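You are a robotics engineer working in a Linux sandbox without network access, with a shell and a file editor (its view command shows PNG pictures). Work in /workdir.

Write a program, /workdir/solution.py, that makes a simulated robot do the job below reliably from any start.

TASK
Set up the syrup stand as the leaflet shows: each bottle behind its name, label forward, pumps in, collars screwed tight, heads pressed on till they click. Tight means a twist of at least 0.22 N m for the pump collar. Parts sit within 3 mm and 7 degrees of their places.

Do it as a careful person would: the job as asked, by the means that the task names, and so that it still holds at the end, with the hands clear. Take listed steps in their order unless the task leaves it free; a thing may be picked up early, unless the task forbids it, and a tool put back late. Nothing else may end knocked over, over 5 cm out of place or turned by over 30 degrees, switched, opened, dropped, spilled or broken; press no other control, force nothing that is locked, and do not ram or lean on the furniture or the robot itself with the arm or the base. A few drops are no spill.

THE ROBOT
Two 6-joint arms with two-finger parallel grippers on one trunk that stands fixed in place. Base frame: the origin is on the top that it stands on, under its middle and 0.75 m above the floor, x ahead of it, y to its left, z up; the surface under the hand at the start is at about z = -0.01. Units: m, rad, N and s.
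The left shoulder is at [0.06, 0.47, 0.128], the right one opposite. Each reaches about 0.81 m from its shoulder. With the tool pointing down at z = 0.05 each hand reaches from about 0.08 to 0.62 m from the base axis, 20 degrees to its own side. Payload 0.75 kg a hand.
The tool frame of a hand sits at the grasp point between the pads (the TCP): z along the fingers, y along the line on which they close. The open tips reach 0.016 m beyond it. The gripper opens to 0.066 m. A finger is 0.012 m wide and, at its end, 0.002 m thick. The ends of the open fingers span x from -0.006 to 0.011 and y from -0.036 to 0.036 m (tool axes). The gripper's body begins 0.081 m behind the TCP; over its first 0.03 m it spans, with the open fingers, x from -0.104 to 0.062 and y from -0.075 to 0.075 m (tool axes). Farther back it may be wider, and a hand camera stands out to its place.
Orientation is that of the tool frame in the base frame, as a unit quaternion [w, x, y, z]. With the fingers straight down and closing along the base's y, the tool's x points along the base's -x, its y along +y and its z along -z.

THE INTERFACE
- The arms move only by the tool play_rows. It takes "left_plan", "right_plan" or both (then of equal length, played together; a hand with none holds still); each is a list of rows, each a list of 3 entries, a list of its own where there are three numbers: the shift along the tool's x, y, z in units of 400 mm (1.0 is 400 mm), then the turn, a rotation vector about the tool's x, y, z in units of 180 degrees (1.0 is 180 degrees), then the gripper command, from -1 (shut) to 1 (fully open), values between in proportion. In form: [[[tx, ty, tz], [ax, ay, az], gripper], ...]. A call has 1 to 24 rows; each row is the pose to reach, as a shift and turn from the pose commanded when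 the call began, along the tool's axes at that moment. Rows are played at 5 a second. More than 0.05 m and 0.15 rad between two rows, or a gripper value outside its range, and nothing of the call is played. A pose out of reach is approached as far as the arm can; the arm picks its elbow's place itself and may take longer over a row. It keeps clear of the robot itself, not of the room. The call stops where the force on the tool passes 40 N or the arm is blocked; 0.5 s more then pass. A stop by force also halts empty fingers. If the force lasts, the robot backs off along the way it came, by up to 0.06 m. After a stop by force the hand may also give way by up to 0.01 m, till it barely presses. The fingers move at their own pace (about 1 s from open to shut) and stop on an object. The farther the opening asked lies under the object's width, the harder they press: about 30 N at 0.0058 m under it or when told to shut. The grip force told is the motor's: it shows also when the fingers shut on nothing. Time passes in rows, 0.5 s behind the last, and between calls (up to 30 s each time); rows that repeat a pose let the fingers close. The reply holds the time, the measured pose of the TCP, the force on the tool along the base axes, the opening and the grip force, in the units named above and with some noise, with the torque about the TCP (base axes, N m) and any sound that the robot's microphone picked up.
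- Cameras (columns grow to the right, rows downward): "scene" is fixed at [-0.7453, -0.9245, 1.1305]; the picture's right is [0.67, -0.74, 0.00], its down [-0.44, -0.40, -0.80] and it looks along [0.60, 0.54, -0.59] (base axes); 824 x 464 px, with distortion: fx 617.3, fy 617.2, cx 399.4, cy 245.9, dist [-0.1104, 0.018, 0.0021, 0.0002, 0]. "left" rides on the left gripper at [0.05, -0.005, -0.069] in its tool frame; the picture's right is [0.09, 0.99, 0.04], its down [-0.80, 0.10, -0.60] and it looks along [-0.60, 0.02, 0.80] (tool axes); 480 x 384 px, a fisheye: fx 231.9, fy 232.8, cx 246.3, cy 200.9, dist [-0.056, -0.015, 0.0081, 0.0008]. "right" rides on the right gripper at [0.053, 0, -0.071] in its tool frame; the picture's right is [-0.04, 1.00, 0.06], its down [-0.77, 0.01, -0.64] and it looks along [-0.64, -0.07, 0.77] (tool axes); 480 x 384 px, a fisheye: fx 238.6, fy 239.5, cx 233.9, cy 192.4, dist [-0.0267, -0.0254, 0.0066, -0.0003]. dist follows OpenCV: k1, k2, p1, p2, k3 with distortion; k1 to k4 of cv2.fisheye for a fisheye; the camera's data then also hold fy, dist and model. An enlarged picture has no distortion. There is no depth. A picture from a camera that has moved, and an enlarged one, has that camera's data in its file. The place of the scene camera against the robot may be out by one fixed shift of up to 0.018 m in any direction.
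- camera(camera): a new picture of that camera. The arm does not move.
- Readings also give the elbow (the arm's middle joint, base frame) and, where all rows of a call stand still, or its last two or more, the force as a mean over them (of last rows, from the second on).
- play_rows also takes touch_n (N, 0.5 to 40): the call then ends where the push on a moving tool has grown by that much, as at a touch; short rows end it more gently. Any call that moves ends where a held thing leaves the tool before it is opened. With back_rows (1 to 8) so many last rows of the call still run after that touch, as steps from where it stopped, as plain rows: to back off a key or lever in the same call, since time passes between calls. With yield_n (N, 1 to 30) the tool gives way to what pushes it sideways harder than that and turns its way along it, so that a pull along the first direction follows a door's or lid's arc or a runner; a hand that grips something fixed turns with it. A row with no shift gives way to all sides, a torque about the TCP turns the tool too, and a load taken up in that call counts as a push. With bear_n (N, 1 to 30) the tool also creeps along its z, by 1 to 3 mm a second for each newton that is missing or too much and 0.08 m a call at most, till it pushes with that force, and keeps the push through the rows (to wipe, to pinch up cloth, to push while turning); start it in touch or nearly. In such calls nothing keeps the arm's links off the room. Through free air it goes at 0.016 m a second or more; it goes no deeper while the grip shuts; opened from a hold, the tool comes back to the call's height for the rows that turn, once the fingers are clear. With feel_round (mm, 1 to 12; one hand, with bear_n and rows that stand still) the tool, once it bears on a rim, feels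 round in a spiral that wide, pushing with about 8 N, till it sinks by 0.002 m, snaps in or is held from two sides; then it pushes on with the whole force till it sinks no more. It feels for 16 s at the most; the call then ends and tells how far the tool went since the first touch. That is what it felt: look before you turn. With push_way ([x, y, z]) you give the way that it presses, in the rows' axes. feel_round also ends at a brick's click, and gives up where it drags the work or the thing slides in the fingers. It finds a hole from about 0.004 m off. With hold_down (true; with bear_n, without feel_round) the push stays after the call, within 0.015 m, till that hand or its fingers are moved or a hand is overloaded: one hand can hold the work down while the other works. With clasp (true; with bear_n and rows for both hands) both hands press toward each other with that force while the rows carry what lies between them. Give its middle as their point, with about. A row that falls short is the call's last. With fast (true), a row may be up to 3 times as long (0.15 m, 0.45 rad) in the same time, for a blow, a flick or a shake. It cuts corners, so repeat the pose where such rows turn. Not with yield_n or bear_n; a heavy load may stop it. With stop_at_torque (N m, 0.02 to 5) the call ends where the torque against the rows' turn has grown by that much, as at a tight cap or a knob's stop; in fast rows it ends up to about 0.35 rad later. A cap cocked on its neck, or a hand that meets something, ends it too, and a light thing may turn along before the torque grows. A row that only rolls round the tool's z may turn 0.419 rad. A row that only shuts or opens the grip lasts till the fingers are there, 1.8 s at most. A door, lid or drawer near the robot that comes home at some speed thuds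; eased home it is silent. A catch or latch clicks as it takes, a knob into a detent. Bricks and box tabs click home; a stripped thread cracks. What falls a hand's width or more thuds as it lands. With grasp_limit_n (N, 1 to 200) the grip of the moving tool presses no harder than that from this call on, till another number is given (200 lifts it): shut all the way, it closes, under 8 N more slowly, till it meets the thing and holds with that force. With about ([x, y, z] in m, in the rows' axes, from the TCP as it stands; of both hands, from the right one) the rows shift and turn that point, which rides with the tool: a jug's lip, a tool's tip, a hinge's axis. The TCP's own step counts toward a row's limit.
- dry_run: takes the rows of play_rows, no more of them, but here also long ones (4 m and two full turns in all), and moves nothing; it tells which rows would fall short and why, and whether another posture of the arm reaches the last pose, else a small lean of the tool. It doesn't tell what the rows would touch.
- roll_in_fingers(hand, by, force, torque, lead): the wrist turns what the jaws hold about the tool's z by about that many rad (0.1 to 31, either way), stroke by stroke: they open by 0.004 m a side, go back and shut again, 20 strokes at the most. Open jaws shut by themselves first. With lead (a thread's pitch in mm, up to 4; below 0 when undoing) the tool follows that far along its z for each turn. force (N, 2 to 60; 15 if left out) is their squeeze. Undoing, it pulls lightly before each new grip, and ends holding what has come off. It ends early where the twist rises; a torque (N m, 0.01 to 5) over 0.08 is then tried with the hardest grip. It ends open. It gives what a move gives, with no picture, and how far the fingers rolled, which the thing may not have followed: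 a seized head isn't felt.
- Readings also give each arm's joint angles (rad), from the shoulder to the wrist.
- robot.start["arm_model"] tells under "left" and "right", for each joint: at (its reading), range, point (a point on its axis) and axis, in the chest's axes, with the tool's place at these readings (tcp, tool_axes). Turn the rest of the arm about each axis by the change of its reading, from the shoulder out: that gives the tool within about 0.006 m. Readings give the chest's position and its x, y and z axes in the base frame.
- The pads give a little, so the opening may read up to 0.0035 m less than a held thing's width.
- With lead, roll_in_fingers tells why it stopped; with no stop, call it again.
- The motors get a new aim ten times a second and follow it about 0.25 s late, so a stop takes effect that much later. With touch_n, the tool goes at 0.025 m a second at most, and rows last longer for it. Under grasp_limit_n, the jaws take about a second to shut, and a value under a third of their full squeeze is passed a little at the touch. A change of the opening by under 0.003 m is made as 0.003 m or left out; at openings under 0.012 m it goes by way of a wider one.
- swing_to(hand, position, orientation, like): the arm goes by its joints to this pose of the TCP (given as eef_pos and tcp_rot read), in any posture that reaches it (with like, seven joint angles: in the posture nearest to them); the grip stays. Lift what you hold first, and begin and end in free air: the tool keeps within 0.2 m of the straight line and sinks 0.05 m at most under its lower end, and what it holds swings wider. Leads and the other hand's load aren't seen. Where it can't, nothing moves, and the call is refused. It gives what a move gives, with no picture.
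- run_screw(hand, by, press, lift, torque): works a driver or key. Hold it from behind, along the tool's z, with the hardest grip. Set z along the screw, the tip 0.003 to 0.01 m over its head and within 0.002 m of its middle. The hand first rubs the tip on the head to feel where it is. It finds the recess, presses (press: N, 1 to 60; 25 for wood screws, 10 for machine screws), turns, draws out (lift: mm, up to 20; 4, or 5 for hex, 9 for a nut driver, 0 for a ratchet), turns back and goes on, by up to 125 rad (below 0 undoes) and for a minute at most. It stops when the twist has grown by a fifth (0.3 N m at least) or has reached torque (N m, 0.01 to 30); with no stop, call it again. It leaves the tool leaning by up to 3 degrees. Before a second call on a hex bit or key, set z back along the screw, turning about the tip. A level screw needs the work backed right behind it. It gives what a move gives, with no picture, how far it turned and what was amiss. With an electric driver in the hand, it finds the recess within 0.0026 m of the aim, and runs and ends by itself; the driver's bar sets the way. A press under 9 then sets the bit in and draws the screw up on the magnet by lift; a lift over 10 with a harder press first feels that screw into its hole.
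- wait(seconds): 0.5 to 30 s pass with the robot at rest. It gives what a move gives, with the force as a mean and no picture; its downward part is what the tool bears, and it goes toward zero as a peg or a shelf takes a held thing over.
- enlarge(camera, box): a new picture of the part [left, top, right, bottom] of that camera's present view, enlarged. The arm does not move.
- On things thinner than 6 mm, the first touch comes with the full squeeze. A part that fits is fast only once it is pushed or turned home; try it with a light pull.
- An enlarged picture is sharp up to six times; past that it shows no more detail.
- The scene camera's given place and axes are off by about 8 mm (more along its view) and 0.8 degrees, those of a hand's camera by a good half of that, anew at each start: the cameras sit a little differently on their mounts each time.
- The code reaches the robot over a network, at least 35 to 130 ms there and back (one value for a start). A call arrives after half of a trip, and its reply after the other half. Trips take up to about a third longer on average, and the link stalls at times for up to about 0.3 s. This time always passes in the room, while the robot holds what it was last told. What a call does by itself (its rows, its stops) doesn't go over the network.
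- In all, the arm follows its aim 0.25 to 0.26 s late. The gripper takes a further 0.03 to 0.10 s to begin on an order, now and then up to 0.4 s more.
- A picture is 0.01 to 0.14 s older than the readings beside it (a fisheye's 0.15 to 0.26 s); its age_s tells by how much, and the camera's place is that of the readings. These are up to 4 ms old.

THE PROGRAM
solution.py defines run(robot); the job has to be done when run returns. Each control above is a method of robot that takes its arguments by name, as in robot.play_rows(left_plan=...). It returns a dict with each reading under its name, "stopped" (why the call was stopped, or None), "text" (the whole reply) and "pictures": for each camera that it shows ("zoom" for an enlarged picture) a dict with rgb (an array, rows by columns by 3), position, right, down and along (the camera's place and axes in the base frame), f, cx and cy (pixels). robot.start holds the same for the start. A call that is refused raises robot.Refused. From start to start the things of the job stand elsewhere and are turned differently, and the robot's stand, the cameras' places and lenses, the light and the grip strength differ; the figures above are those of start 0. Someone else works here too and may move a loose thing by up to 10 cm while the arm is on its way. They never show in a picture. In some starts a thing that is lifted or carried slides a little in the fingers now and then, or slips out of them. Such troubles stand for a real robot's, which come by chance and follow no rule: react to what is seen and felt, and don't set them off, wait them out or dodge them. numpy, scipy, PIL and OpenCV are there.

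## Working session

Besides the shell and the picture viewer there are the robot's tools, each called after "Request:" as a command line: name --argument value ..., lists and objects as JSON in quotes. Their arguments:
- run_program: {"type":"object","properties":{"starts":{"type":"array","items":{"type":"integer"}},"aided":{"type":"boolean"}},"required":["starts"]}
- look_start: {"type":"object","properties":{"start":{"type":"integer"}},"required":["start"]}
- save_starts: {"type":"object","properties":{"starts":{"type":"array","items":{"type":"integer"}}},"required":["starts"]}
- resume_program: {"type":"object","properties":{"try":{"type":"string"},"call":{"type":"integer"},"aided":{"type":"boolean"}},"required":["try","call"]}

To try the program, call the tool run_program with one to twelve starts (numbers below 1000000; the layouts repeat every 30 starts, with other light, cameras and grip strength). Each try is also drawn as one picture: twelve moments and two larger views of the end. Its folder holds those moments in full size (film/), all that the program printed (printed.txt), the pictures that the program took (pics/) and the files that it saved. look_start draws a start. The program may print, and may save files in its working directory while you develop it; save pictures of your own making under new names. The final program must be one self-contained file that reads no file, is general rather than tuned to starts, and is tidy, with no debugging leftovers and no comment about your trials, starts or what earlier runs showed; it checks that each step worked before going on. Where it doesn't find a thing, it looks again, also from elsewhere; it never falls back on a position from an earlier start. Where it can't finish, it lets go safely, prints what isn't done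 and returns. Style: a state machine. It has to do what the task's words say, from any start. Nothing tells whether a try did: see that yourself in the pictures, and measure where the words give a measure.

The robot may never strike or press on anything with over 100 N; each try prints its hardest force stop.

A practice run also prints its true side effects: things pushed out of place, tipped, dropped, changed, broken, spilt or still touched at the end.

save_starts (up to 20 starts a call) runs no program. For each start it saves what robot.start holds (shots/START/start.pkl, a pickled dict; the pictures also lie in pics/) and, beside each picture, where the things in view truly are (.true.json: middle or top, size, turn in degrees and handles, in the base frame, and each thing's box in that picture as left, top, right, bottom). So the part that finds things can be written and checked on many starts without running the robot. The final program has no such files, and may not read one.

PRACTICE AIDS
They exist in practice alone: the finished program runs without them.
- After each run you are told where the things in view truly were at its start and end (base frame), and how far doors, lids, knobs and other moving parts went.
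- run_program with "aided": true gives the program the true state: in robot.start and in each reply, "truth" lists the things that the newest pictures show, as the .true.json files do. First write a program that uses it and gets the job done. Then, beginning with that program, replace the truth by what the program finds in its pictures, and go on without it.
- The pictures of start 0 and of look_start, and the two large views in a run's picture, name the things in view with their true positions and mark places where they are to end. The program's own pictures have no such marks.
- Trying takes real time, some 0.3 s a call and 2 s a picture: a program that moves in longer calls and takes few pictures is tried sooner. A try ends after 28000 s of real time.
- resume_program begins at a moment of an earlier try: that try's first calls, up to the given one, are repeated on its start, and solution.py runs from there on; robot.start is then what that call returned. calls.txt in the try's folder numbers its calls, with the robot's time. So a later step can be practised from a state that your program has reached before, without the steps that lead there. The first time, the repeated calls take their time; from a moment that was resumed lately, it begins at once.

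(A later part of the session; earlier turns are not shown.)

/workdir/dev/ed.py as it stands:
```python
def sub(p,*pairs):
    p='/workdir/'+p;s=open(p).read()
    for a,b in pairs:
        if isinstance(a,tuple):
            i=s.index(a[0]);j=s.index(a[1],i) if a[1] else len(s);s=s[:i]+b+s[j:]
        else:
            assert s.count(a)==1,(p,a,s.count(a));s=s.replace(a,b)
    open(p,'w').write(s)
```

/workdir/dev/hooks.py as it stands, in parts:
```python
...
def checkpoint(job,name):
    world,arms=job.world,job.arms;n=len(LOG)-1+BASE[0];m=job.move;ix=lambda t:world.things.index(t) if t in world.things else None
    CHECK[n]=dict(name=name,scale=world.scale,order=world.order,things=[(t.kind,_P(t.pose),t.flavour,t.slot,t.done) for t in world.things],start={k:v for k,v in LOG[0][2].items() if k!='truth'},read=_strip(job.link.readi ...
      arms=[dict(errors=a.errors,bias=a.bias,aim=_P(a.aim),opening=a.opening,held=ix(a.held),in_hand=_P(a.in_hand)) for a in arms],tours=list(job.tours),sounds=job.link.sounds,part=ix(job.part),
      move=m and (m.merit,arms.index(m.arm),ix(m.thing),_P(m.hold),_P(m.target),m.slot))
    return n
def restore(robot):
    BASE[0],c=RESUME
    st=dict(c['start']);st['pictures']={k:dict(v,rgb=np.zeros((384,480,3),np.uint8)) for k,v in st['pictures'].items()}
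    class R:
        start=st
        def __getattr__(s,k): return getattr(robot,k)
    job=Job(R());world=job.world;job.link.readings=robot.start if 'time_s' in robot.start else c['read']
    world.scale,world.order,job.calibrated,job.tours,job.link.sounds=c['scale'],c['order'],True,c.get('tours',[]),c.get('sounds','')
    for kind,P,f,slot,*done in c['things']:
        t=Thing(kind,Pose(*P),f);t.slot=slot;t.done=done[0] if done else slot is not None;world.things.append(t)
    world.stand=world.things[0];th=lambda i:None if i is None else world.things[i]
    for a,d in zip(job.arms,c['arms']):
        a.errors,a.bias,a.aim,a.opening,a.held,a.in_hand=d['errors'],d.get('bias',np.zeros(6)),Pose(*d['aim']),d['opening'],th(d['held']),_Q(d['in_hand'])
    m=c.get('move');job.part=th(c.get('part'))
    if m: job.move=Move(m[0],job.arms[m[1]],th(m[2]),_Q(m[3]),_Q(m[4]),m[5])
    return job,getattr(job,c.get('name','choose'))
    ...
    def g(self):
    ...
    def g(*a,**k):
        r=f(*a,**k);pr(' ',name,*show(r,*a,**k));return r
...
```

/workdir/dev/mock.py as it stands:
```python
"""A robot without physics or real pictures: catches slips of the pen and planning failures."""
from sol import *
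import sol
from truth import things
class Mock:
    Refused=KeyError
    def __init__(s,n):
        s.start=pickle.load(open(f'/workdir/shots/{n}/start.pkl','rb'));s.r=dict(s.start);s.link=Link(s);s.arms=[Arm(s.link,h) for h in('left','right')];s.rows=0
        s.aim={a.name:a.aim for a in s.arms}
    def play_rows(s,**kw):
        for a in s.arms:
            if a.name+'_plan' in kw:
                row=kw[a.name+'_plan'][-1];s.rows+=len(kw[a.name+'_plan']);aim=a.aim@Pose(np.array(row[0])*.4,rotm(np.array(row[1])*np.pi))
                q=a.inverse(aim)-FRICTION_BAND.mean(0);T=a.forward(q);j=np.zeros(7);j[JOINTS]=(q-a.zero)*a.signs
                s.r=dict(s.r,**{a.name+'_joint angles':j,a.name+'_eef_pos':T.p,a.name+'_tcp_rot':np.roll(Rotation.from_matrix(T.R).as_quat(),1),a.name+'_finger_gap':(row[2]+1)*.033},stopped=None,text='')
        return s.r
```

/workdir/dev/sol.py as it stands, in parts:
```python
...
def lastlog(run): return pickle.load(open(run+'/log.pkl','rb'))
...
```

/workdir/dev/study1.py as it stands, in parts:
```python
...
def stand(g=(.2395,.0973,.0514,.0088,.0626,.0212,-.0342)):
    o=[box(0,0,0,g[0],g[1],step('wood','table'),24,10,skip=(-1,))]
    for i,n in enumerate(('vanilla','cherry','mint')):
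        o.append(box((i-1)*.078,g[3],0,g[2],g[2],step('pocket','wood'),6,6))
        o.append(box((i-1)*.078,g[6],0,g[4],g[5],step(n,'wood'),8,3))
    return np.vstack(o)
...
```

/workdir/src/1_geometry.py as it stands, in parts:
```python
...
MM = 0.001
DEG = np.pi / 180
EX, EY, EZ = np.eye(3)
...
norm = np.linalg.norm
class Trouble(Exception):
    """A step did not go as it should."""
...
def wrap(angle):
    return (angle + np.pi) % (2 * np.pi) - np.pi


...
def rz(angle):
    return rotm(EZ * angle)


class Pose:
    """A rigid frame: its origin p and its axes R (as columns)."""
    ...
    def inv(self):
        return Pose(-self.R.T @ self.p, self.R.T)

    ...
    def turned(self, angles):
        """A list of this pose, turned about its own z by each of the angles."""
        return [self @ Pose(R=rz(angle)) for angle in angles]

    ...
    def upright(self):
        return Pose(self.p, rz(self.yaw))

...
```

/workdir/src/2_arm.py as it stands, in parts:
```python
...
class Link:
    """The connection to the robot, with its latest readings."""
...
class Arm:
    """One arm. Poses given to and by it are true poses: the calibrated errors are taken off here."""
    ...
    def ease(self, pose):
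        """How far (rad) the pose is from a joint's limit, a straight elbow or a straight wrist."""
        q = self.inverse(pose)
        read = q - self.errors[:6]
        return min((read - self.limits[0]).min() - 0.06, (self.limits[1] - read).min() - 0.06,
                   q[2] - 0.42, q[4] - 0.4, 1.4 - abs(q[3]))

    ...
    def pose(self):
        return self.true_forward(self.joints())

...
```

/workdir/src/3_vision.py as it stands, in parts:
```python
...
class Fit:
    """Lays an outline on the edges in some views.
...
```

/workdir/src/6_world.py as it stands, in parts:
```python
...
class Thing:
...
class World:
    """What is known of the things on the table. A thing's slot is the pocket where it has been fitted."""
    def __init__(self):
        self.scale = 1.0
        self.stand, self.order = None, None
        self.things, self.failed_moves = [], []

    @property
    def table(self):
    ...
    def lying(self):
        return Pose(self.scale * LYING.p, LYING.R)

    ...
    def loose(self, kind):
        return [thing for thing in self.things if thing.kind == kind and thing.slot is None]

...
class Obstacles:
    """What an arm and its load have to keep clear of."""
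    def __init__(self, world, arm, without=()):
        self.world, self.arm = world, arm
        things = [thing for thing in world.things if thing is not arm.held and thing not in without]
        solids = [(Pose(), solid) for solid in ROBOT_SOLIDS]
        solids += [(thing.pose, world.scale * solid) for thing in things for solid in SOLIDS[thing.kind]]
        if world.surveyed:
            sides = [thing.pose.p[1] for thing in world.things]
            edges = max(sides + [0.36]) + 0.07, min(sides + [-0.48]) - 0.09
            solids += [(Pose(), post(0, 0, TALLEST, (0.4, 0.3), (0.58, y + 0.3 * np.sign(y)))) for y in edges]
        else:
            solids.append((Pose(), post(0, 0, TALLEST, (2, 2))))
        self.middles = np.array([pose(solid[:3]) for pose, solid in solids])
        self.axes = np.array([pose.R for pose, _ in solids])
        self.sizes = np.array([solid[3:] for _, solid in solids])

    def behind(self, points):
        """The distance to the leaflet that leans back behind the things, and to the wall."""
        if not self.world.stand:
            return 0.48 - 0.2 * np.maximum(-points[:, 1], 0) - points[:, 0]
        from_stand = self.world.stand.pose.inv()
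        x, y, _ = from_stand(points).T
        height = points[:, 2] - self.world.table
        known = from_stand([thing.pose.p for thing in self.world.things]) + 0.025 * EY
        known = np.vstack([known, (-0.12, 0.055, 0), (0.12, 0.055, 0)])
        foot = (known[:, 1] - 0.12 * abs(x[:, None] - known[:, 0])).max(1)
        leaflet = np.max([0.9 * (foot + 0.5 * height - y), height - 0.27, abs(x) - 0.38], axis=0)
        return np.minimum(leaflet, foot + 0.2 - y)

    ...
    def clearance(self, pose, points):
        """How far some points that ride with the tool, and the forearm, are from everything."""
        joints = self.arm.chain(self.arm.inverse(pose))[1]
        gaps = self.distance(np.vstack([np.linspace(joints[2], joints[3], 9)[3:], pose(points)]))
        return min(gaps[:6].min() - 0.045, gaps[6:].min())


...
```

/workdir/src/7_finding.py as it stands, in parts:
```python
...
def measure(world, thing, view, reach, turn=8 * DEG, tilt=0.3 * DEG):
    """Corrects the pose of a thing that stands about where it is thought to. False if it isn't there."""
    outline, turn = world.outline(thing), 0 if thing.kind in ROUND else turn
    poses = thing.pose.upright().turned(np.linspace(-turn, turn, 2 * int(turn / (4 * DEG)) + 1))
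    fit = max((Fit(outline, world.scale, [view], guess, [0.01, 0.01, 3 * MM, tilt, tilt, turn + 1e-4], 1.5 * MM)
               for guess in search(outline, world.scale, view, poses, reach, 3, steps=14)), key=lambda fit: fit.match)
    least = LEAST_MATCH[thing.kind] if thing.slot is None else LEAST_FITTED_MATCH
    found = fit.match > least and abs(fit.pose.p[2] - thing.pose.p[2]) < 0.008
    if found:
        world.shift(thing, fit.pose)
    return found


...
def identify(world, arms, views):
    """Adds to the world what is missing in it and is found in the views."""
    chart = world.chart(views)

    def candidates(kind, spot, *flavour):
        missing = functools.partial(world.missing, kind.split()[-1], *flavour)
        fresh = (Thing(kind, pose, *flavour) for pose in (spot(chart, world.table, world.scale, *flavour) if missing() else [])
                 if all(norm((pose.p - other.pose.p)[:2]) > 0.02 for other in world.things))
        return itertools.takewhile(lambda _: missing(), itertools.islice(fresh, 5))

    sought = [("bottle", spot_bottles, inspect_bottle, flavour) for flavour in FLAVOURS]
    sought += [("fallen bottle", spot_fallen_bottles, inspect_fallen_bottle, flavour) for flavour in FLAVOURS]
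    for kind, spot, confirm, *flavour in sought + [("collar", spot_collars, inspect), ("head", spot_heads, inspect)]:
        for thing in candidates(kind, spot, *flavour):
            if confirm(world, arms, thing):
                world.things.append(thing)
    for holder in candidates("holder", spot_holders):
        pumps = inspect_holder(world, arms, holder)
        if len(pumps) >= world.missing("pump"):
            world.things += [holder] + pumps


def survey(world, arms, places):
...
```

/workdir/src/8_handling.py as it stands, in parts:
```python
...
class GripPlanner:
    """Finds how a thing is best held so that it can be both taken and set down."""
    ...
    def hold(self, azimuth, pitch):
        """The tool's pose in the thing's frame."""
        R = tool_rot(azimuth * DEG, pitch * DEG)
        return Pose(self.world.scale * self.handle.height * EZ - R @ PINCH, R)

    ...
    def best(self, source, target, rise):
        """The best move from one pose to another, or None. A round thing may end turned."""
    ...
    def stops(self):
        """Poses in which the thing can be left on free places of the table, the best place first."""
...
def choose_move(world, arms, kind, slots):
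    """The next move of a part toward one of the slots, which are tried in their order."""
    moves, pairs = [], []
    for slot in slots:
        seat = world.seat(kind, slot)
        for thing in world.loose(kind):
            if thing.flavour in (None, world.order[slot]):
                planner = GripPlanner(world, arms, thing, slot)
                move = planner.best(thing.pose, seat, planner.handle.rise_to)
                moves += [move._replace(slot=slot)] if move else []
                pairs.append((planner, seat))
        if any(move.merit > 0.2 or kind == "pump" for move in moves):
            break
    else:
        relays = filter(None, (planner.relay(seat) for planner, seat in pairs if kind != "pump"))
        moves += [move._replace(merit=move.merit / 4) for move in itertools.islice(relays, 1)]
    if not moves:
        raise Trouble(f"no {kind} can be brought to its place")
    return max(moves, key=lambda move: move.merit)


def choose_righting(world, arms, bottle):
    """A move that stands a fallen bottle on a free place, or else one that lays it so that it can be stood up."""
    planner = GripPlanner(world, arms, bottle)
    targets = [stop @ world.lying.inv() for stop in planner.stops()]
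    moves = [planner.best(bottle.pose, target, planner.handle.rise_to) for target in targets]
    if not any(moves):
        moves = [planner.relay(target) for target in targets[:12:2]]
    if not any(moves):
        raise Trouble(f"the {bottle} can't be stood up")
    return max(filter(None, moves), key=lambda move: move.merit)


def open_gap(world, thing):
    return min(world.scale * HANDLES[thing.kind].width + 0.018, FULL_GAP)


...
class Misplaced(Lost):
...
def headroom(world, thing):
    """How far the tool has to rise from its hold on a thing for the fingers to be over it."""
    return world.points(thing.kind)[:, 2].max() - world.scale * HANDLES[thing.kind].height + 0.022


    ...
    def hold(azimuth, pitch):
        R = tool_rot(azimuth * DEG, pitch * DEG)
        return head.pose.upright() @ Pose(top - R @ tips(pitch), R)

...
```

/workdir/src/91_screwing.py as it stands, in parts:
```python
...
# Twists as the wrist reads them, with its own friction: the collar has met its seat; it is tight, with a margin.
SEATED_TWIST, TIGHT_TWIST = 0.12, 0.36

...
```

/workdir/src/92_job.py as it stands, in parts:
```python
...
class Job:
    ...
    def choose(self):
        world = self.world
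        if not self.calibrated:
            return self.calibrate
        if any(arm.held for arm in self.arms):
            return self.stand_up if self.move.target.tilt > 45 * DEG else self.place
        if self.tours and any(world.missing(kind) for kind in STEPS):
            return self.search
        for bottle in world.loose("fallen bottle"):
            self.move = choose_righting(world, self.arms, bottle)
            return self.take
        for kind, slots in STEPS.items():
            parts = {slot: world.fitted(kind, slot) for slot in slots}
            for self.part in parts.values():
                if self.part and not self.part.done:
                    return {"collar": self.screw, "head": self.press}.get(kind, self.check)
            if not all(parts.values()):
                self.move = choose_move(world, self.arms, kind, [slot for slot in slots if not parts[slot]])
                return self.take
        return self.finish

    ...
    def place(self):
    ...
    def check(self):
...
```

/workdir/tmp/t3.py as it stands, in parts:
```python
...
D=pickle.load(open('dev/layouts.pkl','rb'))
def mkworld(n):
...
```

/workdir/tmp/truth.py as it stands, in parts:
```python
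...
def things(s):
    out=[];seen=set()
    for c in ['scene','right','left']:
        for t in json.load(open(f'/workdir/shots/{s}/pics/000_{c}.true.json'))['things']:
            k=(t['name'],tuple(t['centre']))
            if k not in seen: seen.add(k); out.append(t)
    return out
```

Request:
run_program --starts '[30,34,36,39,44,46]' --aided true

```text
start 30: the program ran to its end; ended at 426 s after 227 calls; force stops 0; side effects: gr knob was pushed out of place; gr lid was pushed out of place; picture: runs/034_start30/film.png
truly, at the start (base frame, m): vanilla syrup bottle middle [0.169, 0.133, 0.046], turned -138.0 degrees; syrup pump middle [0.334, -0.319, 0.071], turned -47.0 degrees; cherry syrup bottle middle [0.423, 0.297, 0.046], turned 12.0 degrees; syrup pump middle [0.376, -0.348, 0.071], turned 18.0 degrees; mint syrup bottle middle [0.455, 0.148, 0.046], turned -90.0 degrees; syrup pump middle [0.417, -0.377, 0.071], turned -29.0 degrees; pump collar middle [0.313, 0.175, -0.002], turned -119.0 degrees; pump head middle [0.271, -0.2, 0.0], turned 152.0 degrees; pump collar middle [0.248, 0.109, -0.002], turned -18.0 degrees; pump head middle [0.188, -0.111, 0.0], turned -100.0 degrees; pump collar middle [0.236, 0.015, -0.002], turned -126.0 degrees; pump head middle [0.152, -0.163, 0.0], turned -98.0 degrees; syrup stand middle [0.357, -0.042, 0.005], turned -102.0 degrees; syrup stand leaflet middle [0.562, -0.066, 0.123], turned -100.0 degrees; pump holder middle [0.376, -0.348, 0.046], turned -35.0 degrees; wooden hopper lid middle [0.377, 0.405, 0.0], turned -111.0 degrees
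truly, at the end (base frame, m): vanilla syrup bottle middle [0.169, 0.133, 0.046], turned -138.0 degrees; syrup pump middle [0.334, -0.319, 0.071], turned -47.0 degrees; cherry syrup bottle middle [0.398, 0.323, 0.014], turned 6.0 degrees; syrup pump middle [0.376, -0.348, 0.071], turned 18.0 degrees; mint syrup bottle middle [0.46, 0.145, 0.046], turned -90.0 degrees; syrup pump middle [0.417, -0.377, 0.071], turned -29.0 degrees; pump collar middle [0.313, 0.175, -0.002], turned -119.0 degrees; pump head middle [0.271, -0.2, 0.0], turned 152.0 degrees; pump collar middle [0.248, 0.109, -0.002], turned -18.0 degrees; pump head middle [0.188, -0.111, 0.0], turned -100.0 degrees; pump collar middle [0.236, 0.015, -0.002], turned -126.0 degrees; pump head middle [0.152, -0.163, 0.0], turned -98.0 degrees; pump holder middle [0.376, -0.348, 0.046], turned -35.0 degrees; copper grounds spout middle [0.295, 0.535, 0.009], turned -137.0 degrees; timer knob middle [0.302, 0.513, -0.001], turned -48.0 degrees; wooden hopper lid middle [0.37, 0.474, 0.0], turned -176.0 degrees
149 the held thing left the tool
189 the cherry fallen bottle has slid in the fingers
222 the cherry fallen bottle has slid in the fingers
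225 the cherry fallen bottle can't be stood up
225 the cherry fallen bottle can't be stood up
225 the cherry fallen bottle can't be stood up
Not done: bottle 1, bottle 2, bottle 3, pump 1, pump 2, pump 3, collar 1, collar 2, collar 3, head 1, head 2, head 3. Last trouble: the cherry fallen bottle can't be stood up.

start 34: the program ran to its end; ended at 835 s after 449 calls; force stops 0; side effects: gr spout tipped; gr lid was pushed out of place; gr spout was pushed out of place; picture: runs/034_start34/film.png
truly, at the start (base frame, m): vanilla syrup bottle middle [0.313, 0.184, 0.053], turned -32.0 degrees; syrup pump middle [0.358, -0.399, 0.079], turned -163.0 degrees; cherry syrup bottle middle [0.486, 0.155, 0.053], turned -105.0 degrees; syrup pump middle [0.411, -0.395, 0.079], turned -2.0 degrees; mint syrup bottle middle [0.35, 0.305, 0.053], turned -113.0 degrees; syrup pump middle [0.464, -0.391, 0.079], turned -35.0 degrees; pump collar middle [0.205, 0.023, 0.002], turned -88.0 degrees; pump head middle [0.291, -0.12, 0.005], turned -85.0 degrees; pump collar middle [0.298, 0.024, 0.002], turned -122.0 degrees; pump head middle [0.244, -0.195, 0.005], turned -64.0 degrees; pump collar middle [0.247, -0.074, 0.002], turned -110.0 degrees; pump head middle [0.148, -0.089, 0.005], turned -128.0 degrees; syrup stand middle [0.399, -0.071, 0.01], turned -92.0 degrees; pump holder middle [0.411, -0.395, 0.052], turned 4.0 degrees; syrup stand leaflet middle [0.614, -0.077, 0.127], turned -93.0 degrees; finger guard middle [0.423, 0.374, 0.008], turned -133.0 degrees
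truly, at the end (base frame, m): vanilla syrup bottle middle [0.41, 0.007, 0.063], turned -93.0 degrees; syrup pump middle [0.358, -0.399, 0.079], turned -163.0 degrees; cherry syrup bottle middle [0.409, -0.071, 0.063], turned -92.0 degrees; syrup pump middle [0.411, -0.395, 0.079], turned -2.0 degrees; mint syrup bottle middle [0.404, -0.152, 0.063], turned -92.0 degrees; syrup pump middle [0.464, -0.391, 0.079], turned -35.0 degrees; pump collar middle [0.205, 0.023, 0.002], turned -88.0 degrees; pump head middle [0.291, -0.12, 0.005], turned -85.0 degrees; pump collar middle [0.298, 0.024, 0.002], turned -122.0 degrees; pump head middle [0.244, -0.195, 0.005], turned -64.0 degrees; pump collar middle [0.247, -0.074, 0.002], turned -110.0 degrees; pump head middle [0.148, -0.089, 0.005], turned -128.0 degrees; syrup stand middle [0.399, -0.071, 0.01], turned -92.0 degrees; syrup stand leaflet middle [0.614, -0.077, 0.127], turned -93.0 degrees; timer knob middle [0.234, 0.406, 0.003], turned -109.0 degrees; wooden hopper lid middle [0.312, 0.445, 0.004], turned -86.0 degrees
150 the held thing left the tool
280 the held thing left the tool

start 36: the program ran to its end; ended at 735 s after 400 calls; force stops 0; side effects: none; picture: runs/034_start36/film.png
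truly, at the start (base frame, m): vanilla syrup bottle middle [0.379, 0.31, 0.049], turned 136.0 degrees; syrup pump middle [0.203, -0.265, 0.075], turned -84.0 degrees; cherry syrup bottle middle [0.14, 0.108, 0.049], turned -94.0 degrees; syrup pump middle [0.255, -0.27, 0.075], turned 100.0 degrees; mint syrup bottle middle [0.492, 0.168, 0.049], turned -47.0 degrees; syrup pump middle [0.307, -0.275, 0.075], turned -137.0 degrees; pump collar middle [0.298, 0.176, -0.001], turned -57.0 degrees; pump head middle [0.273, -0.066, 0.001], turned -97.0 degrees; pump collar middle [0.251, 0.091, -0.001], turned -72.0 degrees; pump head middle [0.38, -0.173, 0.001], turned -120.0 degrees; pump collar middle [0.25, -0.016, -0.001], turned -106.0 degrees; pump head middle [0.218, -0.157, 0.001], turned -68.0 degrees; syrup stand middle [0.392, -0.011, 0.006], turned -83.0 degrees; pump holder middle [0.255, -0.27, 0.048], turned -5.0 degrees; syrup stand leaflet middle [0.589, -0.097, 0.123], turned -96.0 degrees; wooden hopper lid middle [0.355, 0.392, 0.001], turned -66.0 degrees
truly, at the end (base frame, m): vanilla syrup bottle middle [0.389, 0.068, 0.058], turned -83.0 degrees; syrup pump middle [0.203, -0.265, 0.075], turned -84.0 degrees; cherry syrup bottle middle [0.401, -0.009, 0.058], turned -82.0 degrees; syrup pump middle [0.255, -0.27, 0.075], turned 100.0 degrees; mint syrup bottle middle [0.411, -0.087, 0.058], turned -83.0 degrees; syrup pump middle [0.307, -0.275, 0.075], turned -137.0 degrees; pump collar middle [0.298, 0.176, -0.001], turned -57.0 degrees; pump head middle [0.273, -0.066, 0.001], turned -97.0 degrees; pump collar middle [0.251, 0.091, -0.001], turned -72.0 degrees; pump head middle [0.38, -0.173, 0.001], turned -120.0 degrees; pump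 collar middle [0.25, -0.016, -0.001], turned -106.0 degrees; pump head middle [0.218, -0.157, 0.001], turned -68.0 degrees; syrup stand middle [0.392, -0.011, 0.006], turned -83.0 degrees; syrup stand leaflet middle [0.589, -0.097, 0.123], turned -96.0 degrees; timer knob middle [0.258, 0.433, 0.0], turned -102.0 degrees; pump holder middle [0.255, -0.27, 0.048], turned -5.0 degrees
237 the held thing left the tool
299 the held thing left the tool

start 39: the program ran to its end; ended at 647 s after 330 calls; force stops 0; side effects: none; picture: runs/034_start39/film.png
truly, at the start (base frame, m): vanilla syrup bottle middle [0.223, 0.15, 0.051], turned -75.0 degrees; syrup pump middle [0.277, -0.358, 0.076], turned 76.0 degrees; cherry syrup bottle middle [0.382, 0.115, 0.051], turned -24.0 degrees; syrup pump middle [0.319, -0.388, 0.076], turned 135.0 degrees; mint syrup bottle middle [0.375, 0.242, 0.051], turned 6.0 degrees; syrup pump middle [0.362, -0.418, 0.076], turned -57.0 degrees; pump collar middle [0.301, 0.138, 0.001], turned -122.0 degrees; pump head middle [0.216, -0.023, 0.003], turned -93.0 degrees; pump collar middle [0.29, -0.006, 0.001], turned -71.0 degrees; pump head middle [0.325, -0.269, 0.003], turned -90.0 degrees; pump collar middle [0.293, 0.065, 0.001], turned -53.0 degrees; pump head middle [0.215, -0.155, 0.003], turned -116.0 degrees; syrup stand middle [0.375, -0.071, 0.008], turned -94.0 degrees; pump holder middle [0.319, -0.388, 0.05], turned -35.0 degrees; syrup stand leaflet middle [0.573, -0.134, 0.125], turned -90.0 degrees; wooden hopper lid middle [0.317, 0.362, 0.003], turned -112.0 degrees
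truly, at the end (base frame, m): vanilla syrup bottle middle [0.389, 0.007, 0.06], turned -94.0 degrees; syrup pump middle [0.277, -0.358, 0.076], turned 76.0 degrees; cherry syrup bottle middle [0.382, 0.115, 0.051], turned -24.0 degrees; syrup pump middle [0.319, -0.388, 0.076], turned 135.0 degrees; mint syrup bottle middle [0.409, 0.187, 0.017], turned 16.0 degrees; syrup pump middle [0.362, -0.418, 0.076], turned -57.0 degrees; pump collar middle [0.301, 0.138, 0.001], turned -122.0 degrees; pump head middle [0.216, -0.023, 0.003], turned -93.0 degrees; pump collar middle [0.29, -0.006, 0.001], turned -71.0 degrees; pump head middle [0.325, -0.269, 0.003], turned -90.0 degrees; pump collar middle [0.293, 0.065, 0.001], turned -53.0 degrees; pump head middle [0.215, -0.155, 0.003], turned -116.0 degrees; pump holder middle [0.319, -0.388, 0.05], turned -35.0 degrees; rubber bellows middle [0.326, 0.463, 0.01], turned -110.0 degrees; timer knob middle [0.216, 0.437, 0.001], turned -85.0 degrees; copper grounds spout middle [0.299, 0.531, 0.011], turned -98.0 degrees
154 the held thing left the tool
191 the left arm was stopped: stopped in row 6 (left hand): the held thing left the tool; the 
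297 the held thing left the tool
318 the mint fallen bottle can't be stood up
320 the mint fallen bottle can't be stood up
322 the mint fallen bottle can't be stood up
324 the mint fallen bottle can't be stood up
326 the mint fallen bottle can't be stood up
Not done: bottle 2, bottle 3, pump 1, pump 2, pump 3, collar 1, collar 2, collar 3, head 1, head 2, head 3. Last trouble: the mint fallen bottle can't be stood up.

start 44: the program ran to its end; ended at 616 s after 345 calls; force stops 0; side effects: none; picture: runs/034_start44/film.png
truly, at the start (base frame, m): vanilla syrup bottle middle [0.279, 0.323, 0.051], turned -82.0 degrees; syrup pump middle [0.292, -0.367, 0.077], turned 6.0 degrees; cherry syrup bottle middle [0.413, 0.114, 0.051], turned -105.0 degrees; syrup pump middle [0.343, -0.35, 0.077], turned -60.0 degrees; mint syrup bottle middle [0.222, 0.125, 0.051], turned -81.0 degrees; syrup pump middle [0.395, -0.334, 0.077], turned -30.0 degrees; pump collar middle [0.208, 0.034, -0.001], turned -95.0 degrees; pump head middle [0.274, -0.004, 0.001], turned 17.0 degrees; pump collar middle [0.195, -0.217, -0.001], turned 103.0 degrees; pump head middle [0.23, -0.149, 0.001], turned -91.0 degrees; pump collar middle [0.284, -0.064, -0.001], turned -109.0 degrees; pump head middle [0.309, -0.256, 0.001], turned -175.0 degrees; pump holder middle [0.343, -0.35, 0.05], turned 18.0 degrees; syrup stand middle [0.393, -0.078, 0.007], turned -98.0 degrees; syrup stand leaflet middle [0.581, -0.067, 0.123], turned -99.0 degrees; wooden hopper lid middle [0.376, 0.355, 0.001], turned -65.0 degrees
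truly, at the end (base frame, m): vanilla syrup bottle middle [0.412, 0.0, 0.06], turned -98.0 degrees; syrup pump middle [0.292, -0.367, 0.077], turned 6.0 degrees; cherry syrup bottle middle [0.402, -0.079, 0.06], turned -97.0 degrees; syrup pump middle [0.343, -0.35, 0.077], turned -60.0 degrees; mint syrup bottle middle [0.392, -0.158, 0.06], turned -98.0 degrees; syrup pump middle [0.395, -0.334, 0.077], turned -30.0 degrees; pump collar middle [0.208, 0.034, -0.001], turned -95.0 degrees; pump head middle [0.274, -0.004, 0.001], turned 17.0 degrees; pump collar middle [0.195, -0.217, -0.001], turned 103.0 degrees; pump head middle [0.23, -0.149, 0.001], turned -91.0 degrees; pump collar middle [0.284, -0.064, -0.001], turned -109.0 degrees; pump head middle [0.309, -0.256, 0.001], turned -175.0 degrees; syrup stand middle [0.393, -0.078, 0.007], turned -98.0 degrees; syrup stand leaflet middle [0.581, -0.067, 0.123], turned -99.0 degrees; pump holder middle [0.343, -0.35, 0.05], turned 18.0 degrees; red tin middle [0.105, -0.651, 0.007], turned -80.0 degrees
152 the held thing left the tool
214 the held thing left the tool

start 46: the program ran to its end; ended at 589 s after 331 calls; force stops 0; side effects: none; picture: runs/034_start46/film.png
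truly, at the start (base frame, m): vanilla syrup bottle middle [0.303, 0.315, 0.058], turned 87.0 degrees; syrup pump middle [0.343, -0.26, 0.084], turned -66.0 degrees; cherry syrup bottle middle [0.385, 0.211, 0.058], turned -93.0 degrees; syrup pump middle [0.394, -0.275, 0.084], turned 157.0 degrees; mint syrup bottle middle [0.199, 0.146, 0.058], turned -70.0 degrees; syrup pump middle [0.445, -0.291, 0.084], turned 65.0 degrees; pump collar middle [0.187, -0.148, 0.007], turned 57.0 degrees; pump head middle [0.317, -0.042, 0.01], turned 89.0 degrees; pump collar middle [0.282, 0.077, 0.007], turned -80.0 degrees; pump head middle [0.243, -0.058, 0.01], turned -65.0 degrees; pump collar middle [0.282, 0.003, 0.007], turned -102.0 degrees; pump head middle [0.29, 0.149, 0.01], turned -28.0 degrees; syrup stand middle [0.417, 0.025, 0.015], turned -91.0 degrees; pump holder middle [0.394, -0.275, 0.057], turned -17.0 degrees; syrup stand leaflet middle [0.607, 0.166, 0.132], turned -89.0 degrees; wooden hopper lid middle [0.318, 0.423, 0.009], turned -54.0 degrees
truly, at the end (base frame, m): vanilla syrup bottle middle [0.429, 0.103, 0.068], turned -91.0 degrees; cherry syrup bottle middle [0.427, 0.023, 0.068], turned -91.0 degrees; syrup pump middle [0.394, -0.275, 0.084], turned 157.0 degrees; mint syrup bottle middle [0.425, -0.054, 0.068], turned -91.0 degrees; syrup pump middle [0.445, -0.291, 0.084], turned 65.0 degrees; pump collar middle [0.187, -0.148, 0.007], turned 57.0 degrees; pump head middle [0.317, -0.042, 0.01], turned 89.0 degrees; pump collar middle [0.282, 0.077, 0.007], turned -80.0 degrees; pump head middle [0.243, -0.058, 0.01], turned -65.0 degrees; pump collar middle [0.282, 0.003, 0.007], turned -102.0 degrees; pump head middle [0.278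, 0.139, 0.01], turned -8.0 degrees; syrup stand middle [0.417, 0.025, 0.015], turned -91.0 degrees; pump holder middle [0.394, -0.275, 0.057], turned -17.0 degrees; timer knob middle [0.259, 0.47, 0.008], turned -79.0 degrees; wooden hopper lid middle [0.318, 0.423, 0.009], turned -54.0 degrees; rubber bellows middle [0.316, 0.54, 0.017], turned -60.0 degrees
156 the held thing left the tool
188 the held thing left the tool
```

```bash
cd /workdir; for s in 30 34 36 39 44 46; do echo "== $s"; grep -E "fallen|STAND_UP|RECOVER|DROPPED" runs/034_start$s/out.txt | grep -v "can't be stood" | sed 's/ fallen bottle//; s/the held thing left the tool.*//' | ./sq 150 | head -22; done; ./rng 034_start39 178 196 150
```

```text
== 30
[149] DROPPED ([.385, .33, .014], 20.0, 90, [-.01, .038])
[149] RECOVER 149 
[171] measure cherry True .82 131 d [1.7 -.1 -2.9 .5 -.5 -3.6] at [395.7 313.9 -13.4] 20.4 ([.385, .33, .014], 20.0, 90, [-.01, .038])
[173] measure cherry True .69 106 d [.2 4.7 -7.3 -.3 .8 -.9] at [395.9 318.6 -20.7] 19.5 ([.385, .33, .014], 20.0, 90, [-.01, .038])
[176] measure cherry True .7 112 d [-1.6 -5.6 4.7 -.2 -.4 .5] at [394.3 313. -16.] 20.0 ([.385, .33, .014], 20.0, 90, [-.01, .038])
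[180] measure cherry True .61 87 d [-4.3 10.6 -4.5 .1 .3 .3] at [389.9 323.5 -20.5] 20.3 ([.385, .33, .014], 20.0, 90, [-.01, .038])
[180] TAKE 180 cherry None 1.0 left [110. 45. .] 0
[183] measure cherry True .5 70 d [3.2 8.1 .3 .2 -.1 .3] at [393.2 331.7 -20.3] -159.4 ([.385, .33, .014], 20.0, 90, [-.01, .038])
[189] hold cherry .42 .62 d [7.2 .4 15.9 .1 14.8 -.] gap .0475 32.3 at [392.5 331.1 -17.4] -159.8 13.9 ([.389, .331, .033], 20.0, 90, [.008, .057])
[189] RECOVER 189 the cherry has slid in the fingers 32 351.4
[213] TAKE 213 cherry None .67 left [111. 38. -.] 0
[216] measure cherry True .51 78 d [3.8 -1.9 -. -.1 .3 -1.2] at [398.2 327.3 -19.8] -160.6 ([.393, .323, .014], 19.0, 90, [-.01, .038])
[222] hold cherry .36 .58 d [17.3 -.1 31.7 -.1 8.4 .] gap .0477 33.2 at [396.6 329.3 -37.4] -160.7 8.0 ([.395, .323, .032], 18.0, 90, [.008, .057])
[222] RECOVER 222 the cherry has slid in the fingers 37 401.2
== 34
[150] DROPPED ([.306, .211, .019], -33.0, 90, [-.006, .044])
[150] RECOVER 150 
[171] measure vanilla True .83 131 d [2.5 .5 -2.1 -.4 -.2 -3.1] at [296.5 196.5 -6.5] 146.9 ([.306, .211, .019], -33.0, 90, [-.006, .044])
[173] measure vanilla False .75 96 d [5.5 6.4 -9.3 .4 . .5] at [301.9 202.9 -15.8] 147.4 ([.306, .211, .019], -33.0, 90, [-.006, .044])
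[176] measure vanilla True .8 112 d [-.9 .4 1.2 .8 .4 .3] at [295.5 196.9 -5.3] 147.2 ([.306, .211, .019], -33.0, 90, [-.006, .044])
[176] TAKE 176 vanilla None .95 left [-123. -38. -.] 150
[179] measure vanilla True .67 98 d [-.4 -1.8 -.9 .3 -.3 -.1] at [295.1 195.1 -6.2] 147.1 ([.306, .211, .019], -33.0, 90, [-.006, .044])
[185] hold vanilla .61 .78 d [2.7 .4 -.5 .2 -.7 .2] gap .0499 33.1 at [295.3 196.4 13.3] 147.3 .5 ([.306, .211, .036], -33.0, 90, [.011, .061])
[189] hold vanilla .66 .66 d [-. .2 .1 .1 -.2 .1] gap .0499 33.0 at [100.2 120. 25.] 59.7 .3 ([.115, .115, .048], -121.0, 90, [.023, .073])
[198] TAKE 198 vanilla None 1.02 left [149. 45. -.] 0
[202] measure vanilla True .7 80 d [.9 .8 -.8 -.2 .2 .1] at [102.6 118.6 -4.3] 59.1 ([.117, .113, .019], -121.0, 90, [-.006, .044])
[208] hold vanilla .68 .69 d [-.1 .4 -.2 -.1 .6 .1] gap .0499 32.4 at [101.3 116.8 13.4] 59.2 .6 ([.116, .111, .037], -121.0, 90, [.011, .062])
[208] STAND_UP 208 38 394.2
[213] hold vanilla .73 .73 d [-.2 .1 -.2 .1 -.2 -.1] gap .0499 33.2 at [96.6 61.9 69.6] -90.0 89.6 ([.122, .063, .084], 90.0, 1, [.024, .143])
[280] DROPPED ([.341, .366, .019], 66.0, 90, [-.006, .044])
[280] RECOVER 280 
[300] measure mint True .78 131 d [-2.3 -2.5 -1.5 -. .1 .5] at [331.7 351.5 -6.1] 156.5 ([.341, .366, .019], 66.0, 90, [-.006, .044])
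[300] TAKE 300 mint None .95 left [-113. -38. -.] 150
[303] measure mint True .72 105 d [.1 -.5 1.3 .6 -.4 .5] at [331.8 351. -4.9] 157.0 ([.341, .366, .019], 66.0, 90, [-.006, .044])
[309] hold mint .73 .75 d [1. .4 -.9 . -.7 .] gap .0499 33.0 at [331.3 349.1 13.2] 156.7 .9 ([.34, .365, .036], 25.0, 91, [.011, .062])
[313] hold mint .78 .8 d [-.2 -.2 -1.3 .2 .3 .1] gap .0499 33.2 at [99.7 121.5 27.3] 59.9 .4 ([.116, .115, .049], -45.0, 90, [.024, .075])
[324] TAKE 324 mint None 1.02 left [149. 45. -.] 0
== 36
[237] DROPPED ([.108, .126, .049], -82.0, 0, [-.009, .107])
[237] RECOVER 237 
[299] DROPPED ([.31, .293, .049], 170.0, 0, [-.009, .107])
[299] RECOVER 299 
== 39
[154] DROPPED ([.177, .104, .017], -69.0, 90, [-.007, .042])
[154] RECOVER 154 
[179] measure vanilla True .64 108 d [2.7 1.7 -2.1 -.5 -.4 3.7] at [184.7 107.7 -9.4] 111.7 ([.177, .104, .017], -69.0, 90, [-.007, .042])
[179] TAKE 179 vanilla None .85 left [22. 38. -1.] 180
[183] measure vanilla True .83 91 d [.3 1.1 .2 .5 .5 -.1] at [185. 108.8 -9.1] -68.3 ([.177, .104, .017], -69.0, 90, [-.007, .042])
[189] hold vanilla .64 .64 d [-.6 .1 -.5 . -.4 -.] gap .049 29.2 at [184.1 107.8 9.9] -68.3 .2 ([.177, .103, .036], -69.0, 90, [.011, .061])
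[189] STAND_UP 189 29 362.4
[191] RECOVER 191 the left arm was stopped: stopped in row 6 (left hand): 
[198] measure vanilla False .39 66 d [4.4 8.8 -4.3 . -.2 3.1] at [189.4 117.6 -13.5] -65.2 ([.203, .124, .017], -66.0, 90, [-.007, .042])
[200] measure vanilla False .28 39 d [6.3 11.5 -4.6 -.1 -.1 3.9] at [191.3 120.3 -13.7] -64.4 ([.203, .124, .017], -66.0, 90, [-.007, .042])
[212] measure vanilla True .58 98 d [. 3.6 1. -.1 -.5 .5] at [210. 129.6 -6.2] 114.5 ([.203, .124, .017], -66.0, 90, [-.007, .042])
[214] measure vanilla True .59 85 d [-.3 -1. -3.6 -.3 .6 -.1] at [209.7 128.6 -9.8] 114.4 ([.203, .124, .017], -66.0, 90, [-.007, .042])
[217] measure vanilla False .49 68 d [.6 .7 1.7 .6 -.4 .9] at [210.3 129.3 -8.1] 115.3 ([.203, .124, .017], -66.0, 90, [-.007, .042])
[221] measure vanilla True .65 104 d [.3 1.1 -.3 .6 -.5 -.1] at [210.1 129.7 -10.] 114.3 ([.203, .124, .017], -66.0, 90, [-.007, .042])
[221] TAKE 221 vanilla None 1.02 left [24. 45. .] 30
[224] measure vanilla True .85 89 d [.2 -1.3 1.6 -.2 .1 .2] at [210.2 128.3 -8.4] -65.5 ([.203, .124, .017], -66.0, 90, [-.007, .042])
[233] hold vanilla .73 .76 d [-.3 .1 -.7 .1 -.1 -.1] gap .049 28.8 at [209.3 128.7 10.8] -65.1 .3 ([.202, .123, .037], -65.0, 90, [.012, .061])
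[233] STAND_UP 233 39 458.8
[237] hold vanilla .62 .69 d [-.3 . -1. -.1 -2.9 .1] gap .049 29.0 at [78.7 -91.8 63.5] -59.7 87.2 ([.109, -.079, .082], -59.0, 1, [.023, .14])
[297] DROPPED ([.409, .187, .017], 16.0, 90, [-.007, .042])
[297] RECOVER 297 
[313] measure mint True .52 82 d [-2.9 3.3 -2.9 -.1 -.4 -2.4] at [399.1 197.3 -9.9] 15.6 ([.409, .187, .017], 16.0, 90, [-.007, .042])
== 44
[152] DROPPED ([.266, .109, .051], -68.0, 0, [-.009, .11])
[152] RECOVER 152 
[214] DROPPED ([.256, .369, .051], -91.0, 0, [-.009, .11])
[214] RECOVER 214 
== 46
[156] DROPPED ([.153, .16, .058], -43.0, 0, [-.001, .117])
[156] RECOVER 156 
[188] DROPPED ([.313, .179, .058], -127.0, 0, [-.001, .117])
[188] RECOVER 188 
[179] measure vanilla fallen bottle True .64 108 d [2.7 1.7 -2.1 -.5 -.4 3.7] at [184.7 107.7 -9.4] 111.7 ([.177, .104, .017], -69.0, 90, [-.007, .042
[179] TAKE 179 vanilla fallen bottle None .85 left [22. 38. -1.] 180
[183] measure vanilla fallen bottle True .83 91 d [.3 1.1 .2 .5 .5 -.1] at [185. 108.8 -9.1] -68.3 ([.177, .104, .017], -69.0, 90, [-.007, .042])
[189] hold vanilla fallen bottle .64 .64 d [-.6 .1 -.5 . -.4 -.] gap .049 29.2 at [184.1 107.8 9.9] -68.3 .2 ([.177, .103, .036], -69.0, 90, [.011, .0
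[189] STAND_UP 189 29 362.4
[190] TEXT play_rows ['stopped in row 6 (left hand): the held thing left the tool; the commanded pose is now the measured o']
[191] RECOVER 191 the left arm was stopped: stopped in row 6 (left hand): the held thing left the tool; the commanded pose is now the measured one 31 
```

```bash
cd /workdir && cat > tmp/e.py <<'EOF'
import sys; sys.path.insert(0,'dev')
from ed import sub
sub('src/7_finding.py',
('''    poses = thing.pose.upright().turned(np.linspace(-turn, turn, 2 * int(turn / (4 * DEG)) + 1))
    fit = max((Fit(outline, world.scale, [view], guess, [0.01, 0.01, 3 * MM, tilt, tilt, turn + 1e-4], 1.5 * MM)
''','''    poses = thing.pose.upright().turned(np.linspace(-turn, turn, 2 * int(turn / (4 * DEG)) + 1))
    spread = [0.01, 0.01, (0.1 if thing.kind == "fallen bottle" else 3) * MM, tilt, tilt, turn + 1e-4]
    fit = max((Fit(outline, world.scale, [view], guess, spread, 1.5 * MM)
'''),
('''            world.things += [holder] + pumps
''','''            world.things += [holder] + pumps
    world.places += [thing.pose.p for thing in world.things]
'''))
sub('src/6_world.py',
('''        self.things, self.failed_moves = [], []
''','''        self.things, self.failed_moves = [], []
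        self.places = []  # where things have stood: the leaflet and the clutter begin beyond these
'''),
('''            sides = [thing.pose.p[1] for thing in world.things]
''','''            sides = [place[1] for place in world.places]
'''),
('''        known = from_stand([thing.pose.p for thing in self.world.things]) + 0.025 * EY
''','''        known = from_stand([self.world.stand.pose.p] + self.world.places) + 0.025 * EY
'''))
sub('src/8_handling.py',
('''    if not moves:
        raise Trouble(f"no {kind} can''','''    for bottle in [] if moves else world.loose("fallen bottle"):
        moves += righting_moves(world, arms, bottle)
    if not moves:
        raise Trouble(f"no {kind} can'''),
(('def choose_righting','def open_gap'),'''def righting_moves(world, arms, bottle):
    """Moves that stand a fallen bottle on a free place, or else lay it so that it can be stood up."""
    planner = GripPlanner(world, arms, bottle)
    targets = [stop @ world.lying.inv() for stop in planner.stops()]
    moves = [planner.best(bottle.pose, target, planner.handle.rise_to) for target in targets]
    return list(filter(None, moves if any(moves) else map(planner.relay, targets[:12:2])))


'''))
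sub('src/92_job.py',
('''        for bottle in world.loose("fallen bottle"):
            self.move = choose_righting(world, self.arms, bottle)
            return self.take
''',''))
sub('dev/hooks.py',("    world.stand=world.things[0];th=","    world.places=c.get('places') or [t.pose.p for t in world.things];world.stand=world.things[0];th="),
("tours=list(job.tours),","tours=list(job.tours),places=list(world.places),"))
sub('tmp/t3.py',("    return w\n","    w.places=[t.pose.p for t in w.things]\n    return w\n"))
EOF
python3 tmp/e.py; cat > dev/ck.py <<'EOF'
from sol import *
def ckworld(run,n):
    C=pickle.load(open(f'/workdir/runs/{run}/check.pkl','rb'));c=C[max(k for k in C if k<=n)]
    link=Link(types.SimpleNamespace(start=c['start'],Refused=Exception));arms=[Arm(link,h) for h in('left','right')];link.readings=c['read']
    w=World();w.scale,w.order=c['scale'],c['order']
    for kind,P,f,slot,done in c['things']:
        t=Thing(kind,Pose(*P),f);t.slot=slot;t.done=done;w.things.append(t)
    w.stand=w.things[0];w.places=c.get('places') or [np.array(t[1][0]) for k in C if k<=n for t in C[k]['things'] if t[3] is None]
    for a,d in zip(arms,c['arms']):
        a.errors=d['errors'];a.opening=d['opening']
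        if d['held'] is not None: a.held,a.in_hand=w.things[d['held']],Pose(*d['in_hand'])
    return w,arms,c
EOF
cat > tmp/t5.py <<'EOF'
import sys;sys.path.insert(0,'dev')
from ck import *
w,arms,c=ckworld('034_start39',318);b=w.loose('fallen bottle')[0];g=GripPlanner(w,arms,b)
for a in arms:
  for az in (90,270):
    print(a.name,az,[(p,round(a.ease(T),2),round(g.at_source[a].clearance(T,g.bulk)*1e3),round(g.at_source[a].behind(T(g.bulk)).min()*1e3)) for p in (45,30,15,0,-15,-30,-45) for T in [b.pose@g.hold(az,p)]])
print(len(righting_moves(w,arms,b)))
EOF
python3 tmp/t5.py | ./sq 250
```

```text
left 90 [(45, (.21), -28, -28), (30, (.34), -17, -17), (15, (.38), -9, -9), (0, (.49), -3, -3), (-15, (.38), -1, -1), (-30, (.18), -1, -1), (-45, (.03), -2, -2)]
left 270 [(45, (.05), -1, -1), (30, (.19), -1, -1), (15, (.39), -1, -1), (0, (.67), -4, -4), (-15, (.6), -10, -10), (-30, (.42), -20, -20), (-45, (.2), -31, -31)]
right 90 [(45, (-.42), -28, -28), (30, (-.42), -17, -17), (15, (-.42), -9, -9), (0, (-.42), -3, -3), (-15, (-.42), -1, -1), (-30, (-.42), -1, -1), (-45, (-.42), -2, -2)]
right 270 [(45, (-.42), -1, -1), (30, (-.42), -1, -1), (15, (-.42), -1, -1), (0, (-.42), -4, -4), (-15, (-.42), -10, -10), (-30, (-.42), -20, -20), (-45, (-.42), -31, -31)]
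0
```

```bash
cd /workdir && cat > tmp/t6.py <<'EOF'
import sys,time; sys.path.insert(0,'tmp')
from t3 import *
o=[]
for n in range(30):
    w=mkworld(n);L=[t for t in D[n] if 'leaflet' in t['name']]
    if not w or not L: continue
    l=L[0];P=Pose(l['centre'],rz(l['yaw']*DEG));sx,sy,_=l['size']
    foot=P(np.array([(x,-sy/2,0) for x in np.linspace(-sx/2,sx/2,21)]));foot[:,2]=w.table
    ob=Obstacles(w,Mock(n).arms[0]);S=w.stand.pose.inv()(foot)
    o.append(f"{n}:{-ob.behind(foot[abs(S[:,0])<.3]).max()*1e3/.9:.0f}/{S[:,1].min()*1e3:.0f}")
print(l);print(*o)
EOF
python3 tmp/t6.py
```

```text
{'name': 'syrup stand leaflet', 'centre': [0.561, -0.116, 0.128], 'size': [0.42, 0.193, 0.265], 'yaw': -89.0, 'tilt': 0, 'foot_top_z': [-0.005, 0.26], 'box': [401, -15, 683, 217]}
0:-22/102 1:50/102 2:36/126 3:29/84 4:19/115 5:19/67 6:-47/44 7:21/59 9:39/91 10:35/90 12:35/112 13:20/66 14:31/84 15:44/98 16:37/84 17:-12/78 18:-23/96 19:43/98 20:57/106 21:3/76 22:53/117 23:16/66 25:19/90 26:29/71 27:45/89 28:43/91 29:24/75
```

```bash
cd /workdir && cat > tmp/c9.py <<'EOF'
import sys,re;sys.path.insert(0,'/workdir/dev')
from sol import *
for run in sorted(glob.glob('runs/'+sys.argv[1]+'*')):
    L=lastlog(run);T=[(int(m[1]),float(m[2])) for m in (re.match(r'\[(\d+)\]\s+twist (\S+)',l) for l in open(run+'/out.txt')) if m]
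    def rel(n,near=None):
        r=L[n][2];tr=r.get('truth') or []
        if near is None: near=np.array(r[('left' if 'left_plan' in L[n][1] or L[n][1].get('hand')=='left' else 'right')+'_eef_pos'])
        try: c,b=(min((t for t in tr if w in t['name'] and norm((t['centre']-near)[:2])<.04),key=lambda t:norm((t['centre']-near)[:2])) for w in('collar','bottle'))
        except ValueError: return np.nan,near
        return c['yaw']-b['yaw'],np.array(c['centre'])
    o=[]
    for i,(n,t) in enumerate(T):
        if t>.36:
            a,p=rel(n);d=lambda m:round(float(wrap((rel(m,p)[0]-a)*DEG)/DEG),0)
            o.append(' '.join(f'{tt:.2f}:{d(m):.0f}' for m,tt in T[i-4:i+1])+f' > {d(n+1):.0f} {d(n+3):.0f} {d(len(L)-1):.0f} |')
    print(run[-2:],*o)
EOF
python3 tmp/c9.py 033 | ./sq 200
```

```text
44 .25:3 .28:1 .32:1 .34:0 .43:0 > 0 0 0 | -.01:1 .04:1 .08:0 .25:1 .41:0 > 0 -1 0 | .10:2 .08:1 .23:2 .34:1 .42:0 > 0 0 0 |
45 .06:139 .02:177 .05:0 .24:1 .37:0 > -1 0 0 | .05:0 .10:-1 .09:-1 .25:-1 .47:0 > -1 -1 -1 | .02:-1 .11:-1 .06:-1 .19:0 .37:0 > 0 0 -1 |
46 .06:0 -.00:0 .09:0 .33:0 .52:0 > 0 -1 -1 | .04:32 .10:1 .22:2 .33:1 .38:0 > -1 -1 -1 | .15:1 .08:1 .21:1 .25:1 .37:0 > 0 1 1 |
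47 .08:1 .05:1 .11:1 .29:1 .38:0 > 0 -1 0 | .27:1 .18:1 .16:1 .31:1 .39:0 > 1 1 1 | .05:1 .10:1 .12:0 .29:0 .49:0 > 0 0 0 |
48 .02:0 .03:0 .09:0 .24:0 .48:0 > 0 0 0 | .04:1 .11:1 .15:1 .32:1 .37:0 > 0 0 1 | .19:0 .14:0 .15:0 .20:0 .38:0 > 1 1 1 |
49 .05:0 .04:0 .10:1 .30:1 .41:0 > 0 0 0 | .13:3 .31:3 .31:2 .36:1 .47:0 > 0 0 0 |
50 .25:3 .26:2 .34:1 .27:0 .45:0 > 0 0 0 | -.02:0 .02:0 .15:0 .35:0 .49:0 > -1 0 0 | .12:0 .23:0 .34:0 .35:0 .45:0 > 0 0 0 |
51 .22:4 .28:3 .35:2 .35:1 .38:0 > 1 1 0 | .04:0 .19:0 .20:0 .31:0 .48:0 > 0 0 0 | .05:0 .01:0 .10:1 .28:0 .45:0 > -1 -1 0 |
52 .07:0 .08:-1 .13:-1 .35:-1 .42:0 > -1 0 -1 | .28:0 .24:0 .19:0 .28:0 .37:0 > 0 0 0 | .04:1 .04:0 .08:0 .34:1 .44:0 > 0 0 0 |
53 .15:3 .12:3 .28:2 .34:1 .43:0 > 1 1 0 | .01:0 .01:1 .06:1 .20:0 .44:0 > 0 0 1 | .00:0 .08:1 .12:1 .27:0 .40:0 > 0 1 1 |
54 .04:3 .20:3 .29:2 .29:1 .37:0 > 0 0 0 | .02:1 .07:1 .17:1 .33:0 .54:0 > 0 0 0 | .07:1 .10:1 .25:0 .29:-1 .38:0 > -1 -1 -1 |
55 .09:0 .11:0 .18:0 .32:0 .56:0 > 0 0 -1 | .01:1 .06:0 .12:0 .32:1 .38:0 > 0 0 0 | .04:0 .02:1 .14:0 .30:1 .53:0 > 0 0 1 |
```

```bash
cd /workdir && sed -i 's/SEATED_TWIST, TIGHT_TWIST = 0.12, 0.36/SEATED_TWIST, TIGHT_TWIST = 0.12, 0.38/' src/91_screwing.py && ./mk dev/hooks.py && python3 -m pyflakes src/../solution.py 2>&1 | head
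```

```text
2287 solution.py
python3.13: No module named pyflakes
```

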